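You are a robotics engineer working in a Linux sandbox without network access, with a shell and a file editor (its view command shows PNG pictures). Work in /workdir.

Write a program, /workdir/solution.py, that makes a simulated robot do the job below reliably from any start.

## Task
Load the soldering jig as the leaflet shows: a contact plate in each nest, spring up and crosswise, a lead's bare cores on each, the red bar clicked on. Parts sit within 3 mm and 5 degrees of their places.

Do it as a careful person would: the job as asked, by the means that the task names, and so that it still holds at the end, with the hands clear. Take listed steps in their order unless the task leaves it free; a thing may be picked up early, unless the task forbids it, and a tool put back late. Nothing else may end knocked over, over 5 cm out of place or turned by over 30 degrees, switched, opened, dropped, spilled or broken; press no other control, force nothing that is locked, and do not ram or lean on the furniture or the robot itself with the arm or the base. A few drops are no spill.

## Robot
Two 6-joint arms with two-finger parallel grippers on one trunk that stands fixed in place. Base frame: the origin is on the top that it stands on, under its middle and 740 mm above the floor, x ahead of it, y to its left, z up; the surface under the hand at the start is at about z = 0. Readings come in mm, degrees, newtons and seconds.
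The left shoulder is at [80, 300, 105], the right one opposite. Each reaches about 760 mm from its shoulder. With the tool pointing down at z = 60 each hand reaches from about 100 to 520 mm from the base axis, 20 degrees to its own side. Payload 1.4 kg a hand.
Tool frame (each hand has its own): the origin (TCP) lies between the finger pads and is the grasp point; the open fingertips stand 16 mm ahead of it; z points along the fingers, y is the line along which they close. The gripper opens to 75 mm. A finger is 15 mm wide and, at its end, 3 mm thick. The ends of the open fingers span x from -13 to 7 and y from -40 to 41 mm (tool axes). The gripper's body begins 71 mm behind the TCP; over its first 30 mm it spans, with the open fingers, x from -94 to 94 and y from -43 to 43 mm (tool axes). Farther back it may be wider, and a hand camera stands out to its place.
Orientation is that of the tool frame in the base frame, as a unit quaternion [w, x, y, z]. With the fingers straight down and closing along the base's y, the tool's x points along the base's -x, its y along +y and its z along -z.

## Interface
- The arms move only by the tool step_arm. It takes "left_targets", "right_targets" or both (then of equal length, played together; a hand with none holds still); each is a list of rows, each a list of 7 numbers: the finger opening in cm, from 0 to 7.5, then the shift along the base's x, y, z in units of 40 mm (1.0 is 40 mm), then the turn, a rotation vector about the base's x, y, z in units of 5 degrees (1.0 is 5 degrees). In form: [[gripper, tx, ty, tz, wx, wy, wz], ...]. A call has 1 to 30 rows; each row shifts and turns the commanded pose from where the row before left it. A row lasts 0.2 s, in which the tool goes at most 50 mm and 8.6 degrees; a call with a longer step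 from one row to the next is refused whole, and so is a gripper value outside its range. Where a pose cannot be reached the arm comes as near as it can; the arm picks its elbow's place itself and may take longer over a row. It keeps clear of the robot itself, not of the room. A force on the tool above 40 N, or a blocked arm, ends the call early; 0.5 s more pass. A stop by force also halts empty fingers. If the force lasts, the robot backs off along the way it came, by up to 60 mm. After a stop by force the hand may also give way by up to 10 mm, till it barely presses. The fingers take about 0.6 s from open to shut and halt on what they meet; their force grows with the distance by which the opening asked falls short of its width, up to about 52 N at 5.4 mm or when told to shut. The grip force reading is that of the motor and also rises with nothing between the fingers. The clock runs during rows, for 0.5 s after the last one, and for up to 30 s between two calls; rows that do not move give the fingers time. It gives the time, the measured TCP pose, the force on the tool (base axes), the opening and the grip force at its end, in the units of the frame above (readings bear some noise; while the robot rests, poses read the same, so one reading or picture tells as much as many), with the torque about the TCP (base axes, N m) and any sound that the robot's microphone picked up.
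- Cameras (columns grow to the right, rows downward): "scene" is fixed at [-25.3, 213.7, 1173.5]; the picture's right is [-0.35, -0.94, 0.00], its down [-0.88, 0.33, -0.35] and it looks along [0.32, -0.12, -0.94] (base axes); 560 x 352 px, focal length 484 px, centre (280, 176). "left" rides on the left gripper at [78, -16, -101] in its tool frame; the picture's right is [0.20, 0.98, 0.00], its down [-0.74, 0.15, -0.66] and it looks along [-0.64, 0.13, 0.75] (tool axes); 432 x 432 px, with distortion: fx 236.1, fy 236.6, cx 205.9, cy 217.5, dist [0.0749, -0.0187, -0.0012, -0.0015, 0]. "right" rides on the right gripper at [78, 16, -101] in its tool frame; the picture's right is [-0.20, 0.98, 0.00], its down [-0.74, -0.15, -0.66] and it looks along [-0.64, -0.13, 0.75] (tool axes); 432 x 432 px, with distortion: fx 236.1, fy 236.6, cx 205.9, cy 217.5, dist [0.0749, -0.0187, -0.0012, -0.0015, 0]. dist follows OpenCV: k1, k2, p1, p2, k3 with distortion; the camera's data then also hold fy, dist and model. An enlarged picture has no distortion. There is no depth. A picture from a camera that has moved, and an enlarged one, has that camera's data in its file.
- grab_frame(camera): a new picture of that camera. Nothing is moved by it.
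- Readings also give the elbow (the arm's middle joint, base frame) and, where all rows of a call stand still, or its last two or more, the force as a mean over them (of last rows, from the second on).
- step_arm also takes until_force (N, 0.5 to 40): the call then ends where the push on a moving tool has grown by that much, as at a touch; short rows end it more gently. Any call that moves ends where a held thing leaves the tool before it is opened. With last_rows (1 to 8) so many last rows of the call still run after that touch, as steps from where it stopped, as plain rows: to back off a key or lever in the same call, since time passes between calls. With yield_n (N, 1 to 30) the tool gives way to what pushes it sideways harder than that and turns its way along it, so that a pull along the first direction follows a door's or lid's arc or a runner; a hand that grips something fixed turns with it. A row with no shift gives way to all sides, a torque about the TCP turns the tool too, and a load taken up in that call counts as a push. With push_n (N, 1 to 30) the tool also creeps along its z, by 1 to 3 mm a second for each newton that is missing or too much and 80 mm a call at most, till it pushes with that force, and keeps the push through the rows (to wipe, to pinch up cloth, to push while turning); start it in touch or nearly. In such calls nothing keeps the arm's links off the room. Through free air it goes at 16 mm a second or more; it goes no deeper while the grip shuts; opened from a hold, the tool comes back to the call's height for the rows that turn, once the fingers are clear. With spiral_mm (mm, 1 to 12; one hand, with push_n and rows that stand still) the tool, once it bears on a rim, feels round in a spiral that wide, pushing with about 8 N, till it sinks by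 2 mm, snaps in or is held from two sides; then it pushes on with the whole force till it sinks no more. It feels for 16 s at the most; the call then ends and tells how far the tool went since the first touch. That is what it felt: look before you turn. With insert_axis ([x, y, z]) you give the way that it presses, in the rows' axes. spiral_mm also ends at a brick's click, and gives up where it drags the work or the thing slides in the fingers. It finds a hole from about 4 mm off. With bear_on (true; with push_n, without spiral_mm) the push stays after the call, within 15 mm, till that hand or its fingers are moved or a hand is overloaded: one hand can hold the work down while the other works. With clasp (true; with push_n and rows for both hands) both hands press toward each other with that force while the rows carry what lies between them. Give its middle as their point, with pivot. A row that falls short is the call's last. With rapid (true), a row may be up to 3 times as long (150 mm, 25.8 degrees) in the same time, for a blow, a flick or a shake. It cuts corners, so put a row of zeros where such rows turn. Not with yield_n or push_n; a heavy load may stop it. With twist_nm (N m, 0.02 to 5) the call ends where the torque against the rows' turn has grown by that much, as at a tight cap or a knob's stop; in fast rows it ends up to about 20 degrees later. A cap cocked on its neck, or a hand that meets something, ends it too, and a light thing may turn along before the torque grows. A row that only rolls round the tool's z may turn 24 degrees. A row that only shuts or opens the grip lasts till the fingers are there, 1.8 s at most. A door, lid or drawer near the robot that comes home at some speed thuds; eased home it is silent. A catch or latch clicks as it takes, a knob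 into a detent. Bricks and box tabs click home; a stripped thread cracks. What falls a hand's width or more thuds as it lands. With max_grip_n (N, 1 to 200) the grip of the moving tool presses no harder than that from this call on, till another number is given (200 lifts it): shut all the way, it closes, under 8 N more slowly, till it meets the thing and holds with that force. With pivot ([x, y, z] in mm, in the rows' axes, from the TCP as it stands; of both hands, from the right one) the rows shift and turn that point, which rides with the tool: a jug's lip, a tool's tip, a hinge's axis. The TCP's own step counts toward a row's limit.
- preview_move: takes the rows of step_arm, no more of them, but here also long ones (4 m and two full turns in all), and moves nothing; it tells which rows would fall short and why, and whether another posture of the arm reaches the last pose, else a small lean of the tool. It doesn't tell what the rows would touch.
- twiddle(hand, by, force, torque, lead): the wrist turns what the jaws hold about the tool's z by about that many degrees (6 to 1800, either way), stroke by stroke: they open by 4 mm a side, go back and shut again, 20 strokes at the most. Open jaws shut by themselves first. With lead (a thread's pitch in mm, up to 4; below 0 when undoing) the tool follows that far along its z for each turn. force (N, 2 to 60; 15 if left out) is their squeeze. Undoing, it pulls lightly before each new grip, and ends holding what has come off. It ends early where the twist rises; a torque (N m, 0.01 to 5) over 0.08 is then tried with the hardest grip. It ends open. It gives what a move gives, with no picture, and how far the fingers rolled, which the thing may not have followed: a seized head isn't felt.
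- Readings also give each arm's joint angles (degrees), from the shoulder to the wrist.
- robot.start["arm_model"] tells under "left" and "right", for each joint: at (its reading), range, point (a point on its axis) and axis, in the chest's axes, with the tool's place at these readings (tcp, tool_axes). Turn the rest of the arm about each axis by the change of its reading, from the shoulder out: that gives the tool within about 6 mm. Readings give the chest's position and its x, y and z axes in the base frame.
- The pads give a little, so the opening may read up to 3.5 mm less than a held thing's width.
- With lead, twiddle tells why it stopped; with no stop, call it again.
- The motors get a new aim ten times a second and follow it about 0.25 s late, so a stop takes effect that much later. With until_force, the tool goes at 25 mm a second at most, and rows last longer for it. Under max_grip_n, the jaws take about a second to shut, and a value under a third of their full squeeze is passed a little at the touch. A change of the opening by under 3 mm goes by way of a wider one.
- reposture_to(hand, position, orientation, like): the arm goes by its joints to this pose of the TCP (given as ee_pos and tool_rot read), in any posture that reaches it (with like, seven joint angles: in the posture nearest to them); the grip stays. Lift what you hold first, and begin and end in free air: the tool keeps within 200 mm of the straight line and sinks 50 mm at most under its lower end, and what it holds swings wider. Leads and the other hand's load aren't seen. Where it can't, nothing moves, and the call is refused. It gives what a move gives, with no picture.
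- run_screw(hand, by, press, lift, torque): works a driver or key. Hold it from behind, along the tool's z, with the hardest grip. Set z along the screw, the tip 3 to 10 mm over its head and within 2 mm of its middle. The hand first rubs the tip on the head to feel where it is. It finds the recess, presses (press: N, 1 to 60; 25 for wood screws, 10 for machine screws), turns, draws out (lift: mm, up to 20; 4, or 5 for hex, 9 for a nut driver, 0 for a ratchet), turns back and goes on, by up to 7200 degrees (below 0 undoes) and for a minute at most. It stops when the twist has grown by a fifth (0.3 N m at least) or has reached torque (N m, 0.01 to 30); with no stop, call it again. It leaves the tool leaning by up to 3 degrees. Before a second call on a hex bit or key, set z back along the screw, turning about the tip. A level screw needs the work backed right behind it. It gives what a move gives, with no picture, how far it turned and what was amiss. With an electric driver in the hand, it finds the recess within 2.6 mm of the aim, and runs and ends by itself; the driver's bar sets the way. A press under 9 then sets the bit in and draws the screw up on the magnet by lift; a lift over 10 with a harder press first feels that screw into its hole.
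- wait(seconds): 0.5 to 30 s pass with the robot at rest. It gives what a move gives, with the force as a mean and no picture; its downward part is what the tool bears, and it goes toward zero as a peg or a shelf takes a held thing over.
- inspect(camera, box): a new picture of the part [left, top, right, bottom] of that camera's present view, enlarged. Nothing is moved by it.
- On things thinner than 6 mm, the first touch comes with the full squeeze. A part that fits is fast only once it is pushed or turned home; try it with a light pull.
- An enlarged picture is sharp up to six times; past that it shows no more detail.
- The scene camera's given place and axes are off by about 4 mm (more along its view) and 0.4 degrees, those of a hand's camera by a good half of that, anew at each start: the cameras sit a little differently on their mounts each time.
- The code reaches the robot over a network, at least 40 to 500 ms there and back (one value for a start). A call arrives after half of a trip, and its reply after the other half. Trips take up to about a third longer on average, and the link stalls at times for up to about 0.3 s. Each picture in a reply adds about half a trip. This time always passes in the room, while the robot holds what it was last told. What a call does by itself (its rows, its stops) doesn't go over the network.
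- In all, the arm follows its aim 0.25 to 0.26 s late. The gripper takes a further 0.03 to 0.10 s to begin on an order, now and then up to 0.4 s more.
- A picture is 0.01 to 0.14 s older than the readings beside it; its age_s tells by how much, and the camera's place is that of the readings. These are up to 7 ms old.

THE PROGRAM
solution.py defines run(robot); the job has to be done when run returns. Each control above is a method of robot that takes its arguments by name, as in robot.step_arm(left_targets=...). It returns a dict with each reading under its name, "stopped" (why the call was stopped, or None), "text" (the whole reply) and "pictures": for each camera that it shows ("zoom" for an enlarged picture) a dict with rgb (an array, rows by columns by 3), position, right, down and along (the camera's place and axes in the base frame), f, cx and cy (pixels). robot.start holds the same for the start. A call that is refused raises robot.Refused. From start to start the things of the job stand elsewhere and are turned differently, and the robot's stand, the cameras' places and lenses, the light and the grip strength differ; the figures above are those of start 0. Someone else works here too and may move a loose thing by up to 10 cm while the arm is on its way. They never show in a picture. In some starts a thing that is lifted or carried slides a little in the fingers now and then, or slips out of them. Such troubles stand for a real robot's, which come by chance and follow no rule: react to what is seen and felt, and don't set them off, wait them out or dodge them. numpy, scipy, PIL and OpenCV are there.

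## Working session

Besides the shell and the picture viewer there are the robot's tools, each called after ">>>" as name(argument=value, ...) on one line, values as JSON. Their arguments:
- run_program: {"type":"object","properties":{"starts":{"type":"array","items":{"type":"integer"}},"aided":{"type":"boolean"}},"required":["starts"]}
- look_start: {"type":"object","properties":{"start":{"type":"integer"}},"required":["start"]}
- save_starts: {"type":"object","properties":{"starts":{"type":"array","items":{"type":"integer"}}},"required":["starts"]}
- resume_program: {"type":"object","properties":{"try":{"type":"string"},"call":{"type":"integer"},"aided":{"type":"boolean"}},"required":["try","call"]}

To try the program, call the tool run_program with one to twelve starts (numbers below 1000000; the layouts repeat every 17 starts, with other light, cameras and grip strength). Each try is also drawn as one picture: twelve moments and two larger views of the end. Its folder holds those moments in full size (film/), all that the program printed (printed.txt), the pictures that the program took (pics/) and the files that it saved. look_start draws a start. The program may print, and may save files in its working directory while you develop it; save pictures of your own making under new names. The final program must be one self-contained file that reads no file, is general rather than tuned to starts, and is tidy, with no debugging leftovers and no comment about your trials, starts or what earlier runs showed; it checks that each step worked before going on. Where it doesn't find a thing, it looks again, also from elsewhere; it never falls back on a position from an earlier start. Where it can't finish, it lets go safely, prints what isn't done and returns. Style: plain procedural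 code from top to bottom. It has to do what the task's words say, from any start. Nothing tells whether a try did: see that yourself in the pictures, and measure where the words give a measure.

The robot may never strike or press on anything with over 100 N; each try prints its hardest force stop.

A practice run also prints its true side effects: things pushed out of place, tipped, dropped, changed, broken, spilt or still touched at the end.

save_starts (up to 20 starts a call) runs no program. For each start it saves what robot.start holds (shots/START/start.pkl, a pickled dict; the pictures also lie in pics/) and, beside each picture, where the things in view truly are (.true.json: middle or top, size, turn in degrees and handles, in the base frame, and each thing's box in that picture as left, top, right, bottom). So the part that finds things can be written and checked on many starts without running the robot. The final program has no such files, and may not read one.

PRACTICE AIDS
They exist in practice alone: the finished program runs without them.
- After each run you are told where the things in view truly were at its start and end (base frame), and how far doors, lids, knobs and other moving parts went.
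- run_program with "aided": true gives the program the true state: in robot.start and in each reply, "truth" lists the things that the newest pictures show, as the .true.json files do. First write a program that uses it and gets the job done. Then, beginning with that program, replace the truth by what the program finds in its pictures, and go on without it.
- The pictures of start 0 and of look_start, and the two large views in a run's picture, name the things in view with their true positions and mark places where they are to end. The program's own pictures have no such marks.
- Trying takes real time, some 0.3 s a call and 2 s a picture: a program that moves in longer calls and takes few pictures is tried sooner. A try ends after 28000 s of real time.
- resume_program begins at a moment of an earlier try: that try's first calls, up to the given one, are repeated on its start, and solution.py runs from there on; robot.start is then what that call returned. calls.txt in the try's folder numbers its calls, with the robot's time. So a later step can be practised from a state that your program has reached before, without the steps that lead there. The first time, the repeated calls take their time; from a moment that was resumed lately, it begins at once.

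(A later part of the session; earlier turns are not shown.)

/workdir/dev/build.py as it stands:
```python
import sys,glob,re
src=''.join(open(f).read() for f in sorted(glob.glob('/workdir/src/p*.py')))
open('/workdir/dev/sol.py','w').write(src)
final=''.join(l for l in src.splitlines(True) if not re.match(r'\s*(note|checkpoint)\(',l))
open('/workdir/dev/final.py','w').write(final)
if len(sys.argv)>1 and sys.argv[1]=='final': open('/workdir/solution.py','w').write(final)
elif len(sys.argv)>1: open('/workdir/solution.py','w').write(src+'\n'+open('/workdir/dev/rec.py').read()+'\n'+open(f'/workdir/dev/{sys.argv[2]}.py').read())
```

```bash
cd /workdir && ls && wc -l src/* && ls runs 2>/dev/null | tail
```

```text
dev
pics
runs
shots
solution.py
src
start0
tmp
  335 src/p1_base.py
   67 src/p2_view.py
  189 src/p3_fit.py
  121 src/p4_shapes.py
  180 src/p5_move.py
  227 src/p6_find.py
  173 src/p7_parts.py
  267 src/p8_kinds.py
  269 src/p9_handle.py
  134 src/pa_main.py
 1962 total
030_start138
030_start139
030_start142
030_start143
030_start145
030_start147
030_start148
030_start149
030_start150
030_start151
```

```bash
cd /workdir && python3 dev/build.py final && sed -n 1,420p dev/final.py
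```

```text
"""Load the soldering jig: five contact plates, five leads, then the red clamp bar.

Lengths are in mm, angles in degrees, poses are 4 x 4 matrices. All places are given in the
jig's frame: the origin on the table under its middle, x toward the nests, z up. The hand
cameras measure everything against the jig, which also corrects the arms' own readings.
"""
import contextlib
import itertools
import re
from types import SimpleNamespace

import cv2
import numpy as np
from scipy import fft
from scipy.linalg import block_diag
from scipy.ndimage import gaussian_filter1d
from scipy.spatial import KDTree
from scipy.spatial.transform import Rotation

# The jig.
BASE_HALF, BASE_TOP = (142.5, 155.0), 12.0
LANES = (-100.0, -50.0, 0.0, 50.0, 100.0)
NEST_X, NEST_RADIUS, NEST_TOP, NEST_FLOOR = 118.3, 17.3, 26.1, 22.0
COMB_X, COMB_TOP = (42.7, -83.8), 36.3
RAIL_X, RAIL_TOP = -100.8, 25.3
POST_X, POST_Y, POST_TOP, PIN_TOP = 21.8, 134.1, 31.7, 50.0

# The hand. A finger's sections are: z, its two ends in x, its thickness (tool frame).
TIP_Z, WIDE_OPEN = 16.0, 75.0
FINGER = np.array([(16, -4.8, 5.9, 2.6), (0, -18.5, 7.7, 4), (-15, -28, 8.8, 6),
                   (-36, -42, 10.3, 13.2), (-62, -60, 12, 24)])
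WRIST = (-44, 0, -166)
TUCKED = np.array([0.0, -3, 105, 70, 90, 0])                # joints with the hand drawn in
STRETCHED = 25.0                                            # a straighter elbow may tip over
FRICTION = np.array([0.32, 0.84, 0.54, 0.30, 0.31, 0.30])   # how far each joint trails its aim
PICTURE = 432
HOVER = 28.0                                                # the hand's height for a last look

# The part of the table that is mapped, and the size of a map's cell.
MAP_RANGE, CELL = ((-440, 400), (-760, 760)), 2.0
TABLE_EDGE, BOARD_TOP = -700.0, 18.0

RANDOM = np.random.default_rng(0)


def altered(record, **changes):
    """A copy of a record with some of its fields changed."""
    return SimpleNamespace(**{**vars(record), **changes})


# ---------------------------------------------------------------------------------------------
# Geometry

def pose(shift=(0, 0, 0), turn=(0, 0, 0)):
    """Pose, or array of poses, from a shift and a rotation vector."""
    shift, turn = np.broadcast_arrays(np.asarray(shift, float), np.asarray(turn, float))
    result = np.zeros(shift.shape[:-1] + (4, 4))
    rotation = Rotation.from_rotvec(np.radians(turn).reshape(-1, 3)).as_matrix()
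    result[..., :3, :3] = rotation.reshape(shift.shape[:-1] + (3, 3))
    result[..., :3, 3] = shift
    result[..., 3, 3] = 1
    return result


def frame(axes, origin):
    """Pose from its three axes and its origin."""
    result = pose(origin)
    result[:3, :3] = Rotation.from_matrix(np.transpose(axes)).as_matrix()
    return result


def inverse(T):
    return np.linalg.inv(T)


def carry(T, points):
    """Points of a pose's own frame in the outer frame."""
    return np.asarray(points, float) @ np.swapaxes(T[..., :3, :3], -1, -2) + T[..., None, :3, 3]


def difference(T, start):
    """Shift and rotation vector, in outer axes, that lead from start to T."""
    rotation = T[..., :3, :3] @ np.swapaxes(start[..., :3, :3], -1, -2)
    turn = Rotation.from_matrix(rotation.reshape(-1, 3, 3)).as_rotvec(degrees=True)
    shift = T[..., :3, 3] - start[..., :3, 3]
    return np.concatenate([shift, turn.reshape(shift.shape)], -1)


def nudged(T, change):
    """The pose shifted, and turned about its own origin, in outer axes."""
    change = np.asarray(change, float)
    result = pose(turn=change[..., 3:]) @ T
    result[..., :3, 3] = T[..., :3, 3] + change[..., :3]
    return result


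def point_of(T, point):
    return carry(T, [point])[0]


def raised(T, height):
    return pose((0, 0, height)) @ T


def unit(vector):
    return vector / np.linalg.norm(vector, axis=-1, keepdims=True)


def level_distance(points, others):
    return np.linalg.norm((points - others)[..., :2], axis=-1)


def bearing_of(vector):
    return np.degrees(np.arctan2(vector[..., 1], vector[..., 0]))


def yaw_of(T):
    return bearing_of(T[..., :3, 0])


def tilt_of(T):
    return np.degrees(np.arccos(np.clip(T[..., 2, 2], -1, 1)))


def roll_of(T):
    return np.degrees(np.arctan2(T[..., 2, 1], T[..., 2, 2]))


def rolled(T, angle):
    """The pose turned about its own x axis."""
    return T @ pose(turn=np.multiply.outer(angle, (1, 0, 0)))


def wrapped(angle):
    return (angle + 180) % 360 - 180


def hand_pose(point, yaw=0.0, pitch=0.0):
    """Tool pose, fingers down. Its camera looks along yaw; pitch leans the fingers that way."""
    return pose(point, (0, 0, yaw)) @ pose(turn=(0, 180 - pitch, 0))


# ---------------------------------------------------------------------------------------------
# The arms

# What makes the true pose differ from the readings, and how large each part may be:
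# the arm's place beside the jig, joint offsets, the hand's seat, sag, and play in the joints.
ERROR_SIZE = np.array([14, 10, 4, 0.3, 0.6, 2.5] + [0.01, 0.7, 1.0, 2.5, 1.5, 3.5]
                      + [1.5, 1.5, 1.5, 0.25, 0.25, 0.5] + [0.01, 0.3, 0.4, 0.5, 0.5, 0.01]
                      + [0.04, 0.03, 0.03, 0.03, 0.04, 0.04])
ERROR_MEAN = np.array([0, 0, 0, 0, -0.4] + [0.0] * 19 + [0.07, 0, 0, 0.02, 0.03, 0.02])


def new_arm(robot, side, sounds):
    """Everything known about one arm: its chain of joints, its state and its corrections.

    q are its joint angles and slack the side of their play that they rest on. errors are learnt
    once and for all, fix holds only where the hand stands. grip is the pose of the held part
    in the tool frame.
    """
    start = robot.start
    model = start["arm_model"][side]
    joints = [i for i, axis in enumerate(model["axis"]) if any(axis)]
    chest = frame(start["chest axes"], start["chest position"])
    axes = unit(np.array(model["axis"])[joints]) @ chest[:3, :3].T
    points = carry(chest, np.array(model["point"])[joints])
    screws = np.zeros((6, 4, 4))
    screws[:, :3, :3] = np.cross(np.eye(3), axes[:, None])
    screws[:, :3, 3] = np.cross(points, axes)
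    zero, limits = np.array(model["at"])[joints], np.array(model["range"])[joints].T
    limits[0, 2] = STRETCHED
    arm = SimpleNamespace(
        robot=robot, side=side, outward=1 if side == "left" else -1, joints=joints, axes=axes,
        points=points, screws=screws, zero=zero, limits=limits,
        tool=chest @ frame(model["tool_axes"], model["tcp"]), base=pose((-350, 0, 0)),
        fix=np.eye(4), errors=ERROR_MEAN.copy(), doubt=np.eye(len(ERROR_SIZE)), sightings=[],
        q=zero, slack=np.zeros(6), trim=np.zeros(6), settlings=0,
        opening=WIDE_OPEN, held=None, grasp=None, grip=None, sounds=sounds)
    take_readings(arm, start)
    arm.aim, arm.aim_q = arm.read, arm.q
    lens = start["pictures"][side]
    arm.lens, arm.mount = lens, inverse(arm.read) @ camera_pose(lens)
    arm.camera = arm.mount
    return arm


def camera_pose(picture):
    return frame([picture["right"], picture["down"], picture["along"]], picture["position"])


def chain(arm, q):
    """Tool pose in the robot's frame as the motors see it, with the joints' axes and places."""
    angles = np.radians(q - arm.zero)[..., None, None]
    T = np.broadcast_to(np.eye(4), np.shape(q)[:-1] + (4, 4))
    axes, points = [], []
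    for j, screw in enumerate(arm.screws):
        axes.append(T[..., :3, :3] @ arm.axes[j])
        points.append(T[..., :3, :3] @ arm.points[j] + T[..., :3, 3])
        angle = angles[..., j, :, :]
        T = T @ (np.eye(4) + np.sin(angle) * screw + (1 - np.cos(angle)) * (screw @ screw))
    return T @ arm.tool, np.stack(axes, -2), np.stack(points, -2)


def true_chain(arm, q, slack=0.0, errors=None):
    """Like chain, but where the tool truly is, in the jig's frame."""
    errors = arm.errors if errors is None else errors
    place, offset, seat, sag, play = np.split(errors, 5, -1)
    T, axes, points = chain(arm, q)
    hand = T[..., :3, 3] - 44 * T[..., :3, 0] - 100 * T[..., :3, 2]
    moment = np.zeros(np.shape(q))
    for mass, beyond in ((points[..., 2, :], 2), (points[..., 3, :], 3), (hand, 5)):
        lever = np.cross(mass[..., None, :] - points, (0, 0, -1))
        moment[..., :beyond] += (lever * axes).sum(-1)[..., :beyond] / 300
    T, axes, points = chain(arm, q + offset + sag * moment + play * slack)
    base = arm.fix @ arm.base @ pose(place[..., :3], place[..., 3:])
    return (base @ T @ pose(seat[..., :3], seat[..., 3:]),
            axes @ np.swapaxes(base[..., :3, :3], -1, -2), carry(base, points))


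def stand(arm):
    """Where the robot stands, as this arm has learnt it."""
    return arm.base @ pose(arm.errors[:3], arm.errors[3:6])


def tool_pose(arm):
    return true_chain(arm, arm.q, arm.slack)[0]


def solve(arm, target, q=None, model=true_chain, rounds=9, margin=2.5):
    """Joint angles for tool poses, and whether each pose is in reach with a margin to spare."""
    if q is None:
        local = inverse(stand(arm)) @ target
        bearing = bearing_of(carry(local, [WRIST])[..., 0, :] - arm.points[0])
        roll = wrapped(bearing_of(local[..., :3, 1]) - 90 - bearing)
        q = np.tile([0.0, 20, 85, 65, 90, 0], target.shape[:-2] + (1,))
        q[..., 0], q[..., 5] = bearing * np.sign(arm.axes[0, 2]), roll * np.sign(arm.axes[5, 2])
    for _ in range(rounds):
        T, axes, points = model(arm, q)
        miss = difference(target, T)
        levers = T[..., None, :3, 3] - points
        motion = np.concatenate([np.radians(np.cross(axes, levers)), axes], -1)
        normal = motion @ np.swapaxes(motion, -1, -2) + 1e-4 * np.eye(6)
        step = np.linalg.solve(normal, motion @ miss[..., None])[..., 0]
        q = q + step / np.maximum(1, np.abs(step).max(-1, keepdims=True) / 25)
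    return q, (np.abs(miss).max(-1) < 0.5) & (spare(arm, q) > margin)


def spare(arm, q):
    """How far the joints are from the nearest end of their ranges."""
    return np.minimum(q - arm.limits[0], arm.limits[1] - q).min(-1)


def take_readings(arm, reply):
    w, x, y, z = reply[arm.side + "_tool_rot"]
    arm.read = pose(reply[arm.side + "_ee_pos"],
                    Rotation.from_quat([x, y, z, w]).as_rotvec(degrees=True))
    coarse = np.array(reply[arm.side + "_joint angles"])[arm.joints]
    q = solve(arm, arm.read, coarse, chain, 2)[0]
    arm.slack = np.clip(arm.slack - (q - arm.q) / 0.2, -1, 1)
    arm.q, arm.width = q, reply[arm.side + "_width"]
    listen(arm, reply)


def listen(arm, reply):
    """Keep track of the sounds that the bar makes: it snaps on, or pops off."""
    arm.sounds += re.findall("snap|pop", str(reply.get("heard")))


def play(arm, path):
    """Command a list of joint vectors, each a row or more. Returns whether all of it ran."""
    aims, last = [], arm.aim_q
    for q in path:
        between = chain(arm, np.linspace(last, q, 9))[0]
        steps = difference(between[1:], between[:-1])
        size = np.maximum(np.linalg.norm(steps[:, :3], axis=1) / 42,
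                          np.linalg.norm(steps[:, 3:], axis=1) / 7.6).max() * 8
        aims += list(np.linspace(last, q, int(size) + 2)[1:])
        last = q
    for first in range(0, len(aims), 30):
        poses = np.concatenate([[arm.aim], chain(arm, np.array(aims[first:first + 30]))[0]])
        steps = difference(poses[1:], poses[:-1]) / (40, 40, 40, 5, 5, 5)
        rows = [[float(arm.opening) / 10] + step.tolist() for step in steps]
        reply = arm.robot.step_arm(**{arm.side + "_targets": rows})
        take_readings(arm, reply)
        if reply["stopped"] or any("out of reach" in key for key in reply):
            arm.aim, arm.aim_q = arm.read, arm.q
            return False
        arm.aim, arm.aim_q = poses[-1], aims[first:first + 30][-1]
    return True


def tremor(q):
    """A dying tremor about q. It shakes the joints free of their friction, so they settle on q."""
    swing = FRICTION * (1, 1, -1, 1, 1, 1) * RANDOM.choice((-1, 1))
    return [q + swing * (-1) ** k * size for k, size in enumerate(np.linspace(1.6, 0.6, 8))] + [q]


def send(arm, path, opening=None):
    """Play a path with an opening of the fingers. If it is cut short, the robot's aim is no longer
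    known, so the hand is made to settle on it."""
    arm.opening = arm.opening if opening is None else opening
    if play(arm, path):
        return True
    play(arm, tremor(arm.q))
    arm.aim, arm.aim_q, arm.trim = arm.read, arm.q, np.zeros(6)
    return False


def leading(arm, path):
    """Aims that run ahead of a path of joint vectors by what the joints trail."""
    steps = np.diff([arm.q] + list(path), axis=0)
    return list(path + FRICTION * np.tanh(steps / 0.15) + arm.trim)


def glide(arm, target, step=15.0, settle=True):
    """Move the tool along a straight line. Returns whether it got there."""
    here = tool_pose(arm)
    change = difference(target, here)
    count = int(max(np.linalg.norm(change[:3]) / step, np.linalg.norm(change[3:]) / 6)) + 1
    poses = nudged(here, np.linspace(0, 1, count + 1)[1:, None] * change)
    path = solve(arm, poses, np.tile(arm.q, (count, 1)))[0]
    if spare(arm, path).min() < 0.5:
        return False
    aims = leading(arm, path) + (tremor(path[-1] + arm.trim) if settle else [])
    done = send(arm, aims)
    if done and settle:
        arm.trim = np.clip(arm.trim + (path[-1] - arm.q) / min(1.5 + arm.settlings, 4), -1.5, 1.5)
        arm.settlings += 1
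    return done


def set_fingers(arm, opening):
    """Open or shut the fingers where the hand stands."""
    rows = 2 + int(abs(opening - arm.width) / 25)
    send(arm, [arm.aim_q] * rows, min(opening, WIDE_OPEN))


# ---------------------------------------------------------------------------------------------
# Pictures

def finger_corners(width, grow=0.0):
    """Corners of both fingers' sections in the tool frame: finger, section, corner, xyz."""
    return np.array([[[(x, side * (width / 2 + y), z + grow) for x in (back - grow, front + grow)
                       for y in (-grow, thick + grow)] for z, back, front, thick in FINGER]
                     for side in (-1, 1)])


def to_pixels(view, points):
    """Pixel coordinates of points given in the camera's frame."""
    depth = np.maximum(points[..., 2:], 5)
    return points[..., :2] / depth * view.f + view.centre


def project(view, points):
    return to_pixels(view, carry(inverse(view.pose), points))


def look(arm, point=None, zoom=1.0):
    """Take a picture with the hand's camera, enlarged about a point if one is given."""
    half = PICTURE / 2 / zoom
    centre = np.full(2, PICTURE / 2)
    if point is not None:
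        x, y, z = point_of(inverse(tool_pose(arm) @ arm.camera), point)
        ray = np.array([x, y]) / max(z, 5)
        ray *= 1 + arm.lens.get("dist", [0])[0] * min(ray @ ray, 1)
        centre = (ray * arm.lens["f"] + (arm.lens["cx"], arm.lens["cy"])).clip(half, PICTURE - half)
    box = [int(round(edge)) for edge in (*(centre - half), *(centre + half))]
    for _ in range(3):
        reply = arm.robot.inspect(camera=arm.side, box=box)
        listen(arm, reply)
        picture = reply["pictures"]["zoom"]
        if np.abs(difference(camera_pose(picture), arm.read @ arm.mount)).max() < 4:
            break
        take_readings(arm, arm.robot.wait(seconds=0.5))
    view = SimpleNamespace(
        arm=arm, rgb=picture["rgb"], f=picture["f"], width=arm.width, slack=arm.slack,
        centre=np.array([picture["cx"], picture["cy"]]) - 0.5, maps={}, q=arm.q)
    place_view(view)
    return view


def place_view(view):
    """Set a view's camera pose from what is known of its arm, and mask out the hand."""
    arm = view.arm
    view.pose = true_chain(arm, view.q, view.slack)[0] @ arm.camera
    view.free = np.ones(view.rgb.shape[:2], np.uint8)
    pieces = [finger[k:k + 2].reshape(-1, 3) for finger in finger_corners(view.width, 1.0)
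              for k in range(len(FINGER) - 1)]
    pieces.append(np.array(list(itertools.product((-90, 4), (-70, 70), (-63, -130)))))
    for piece in pieces:
        corners = to_pixels(view, carry(inverse(arm.camera), piece))
        cv2.fillConvexPoly(view.free, cv2.convexHull(np.rint(corners).astype(np.int32)), 0)


def sample(image, pixels, outside=0.0):
    """Image values at an array of pixel coordinates."""
    flat = np.clip(pixels, -99, 9999).reshape(-1, 2).astype(np.float32)
    padded = np.pad(flat, ((0, -len(flat) % 1024), (0, 0))).reshape(-1, 1024, 2)
    values = cv2.remap(image.astype(np.float32, copy=False), padded, None, cv2.INTER_LINEAR,
                       borderMode=cv2.BORDER_CONSTANT, borderValue=outside)
    channels = image.shape[2:]
    return values.reshape(-1, *channels)[:len(flat)].reshape(pixels.shape[:-1] + channels)


# ---------------------------------------------------------------------------------------------
# Fitting a known shape to pictures
#
# A shape is a function of the camera's place that lists the edges seen from there. A row holds
# a point, the edge's direction, and a mix of log colours that is higher on the edge's left.

BLUE, RED, COPPER, CRIMSON = np.array([(0, 0, 1), (1, 0, 0), (1, 0, -1), (1, -1, 0)])
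ANY = np.zeros(3)


def line(start, end, spacing, colour):
    start, end = np.array(start, float), np.array(end, float)
    count = int(np.linalg.norm(end - start) / spacing) + 1
    points = start + (np.arange(count)[:, None] + 0.5) / count * (end - start)
    return np.hstack([points, np.tile(np.r_[unit(end - start), colour], (count, 1))])
```

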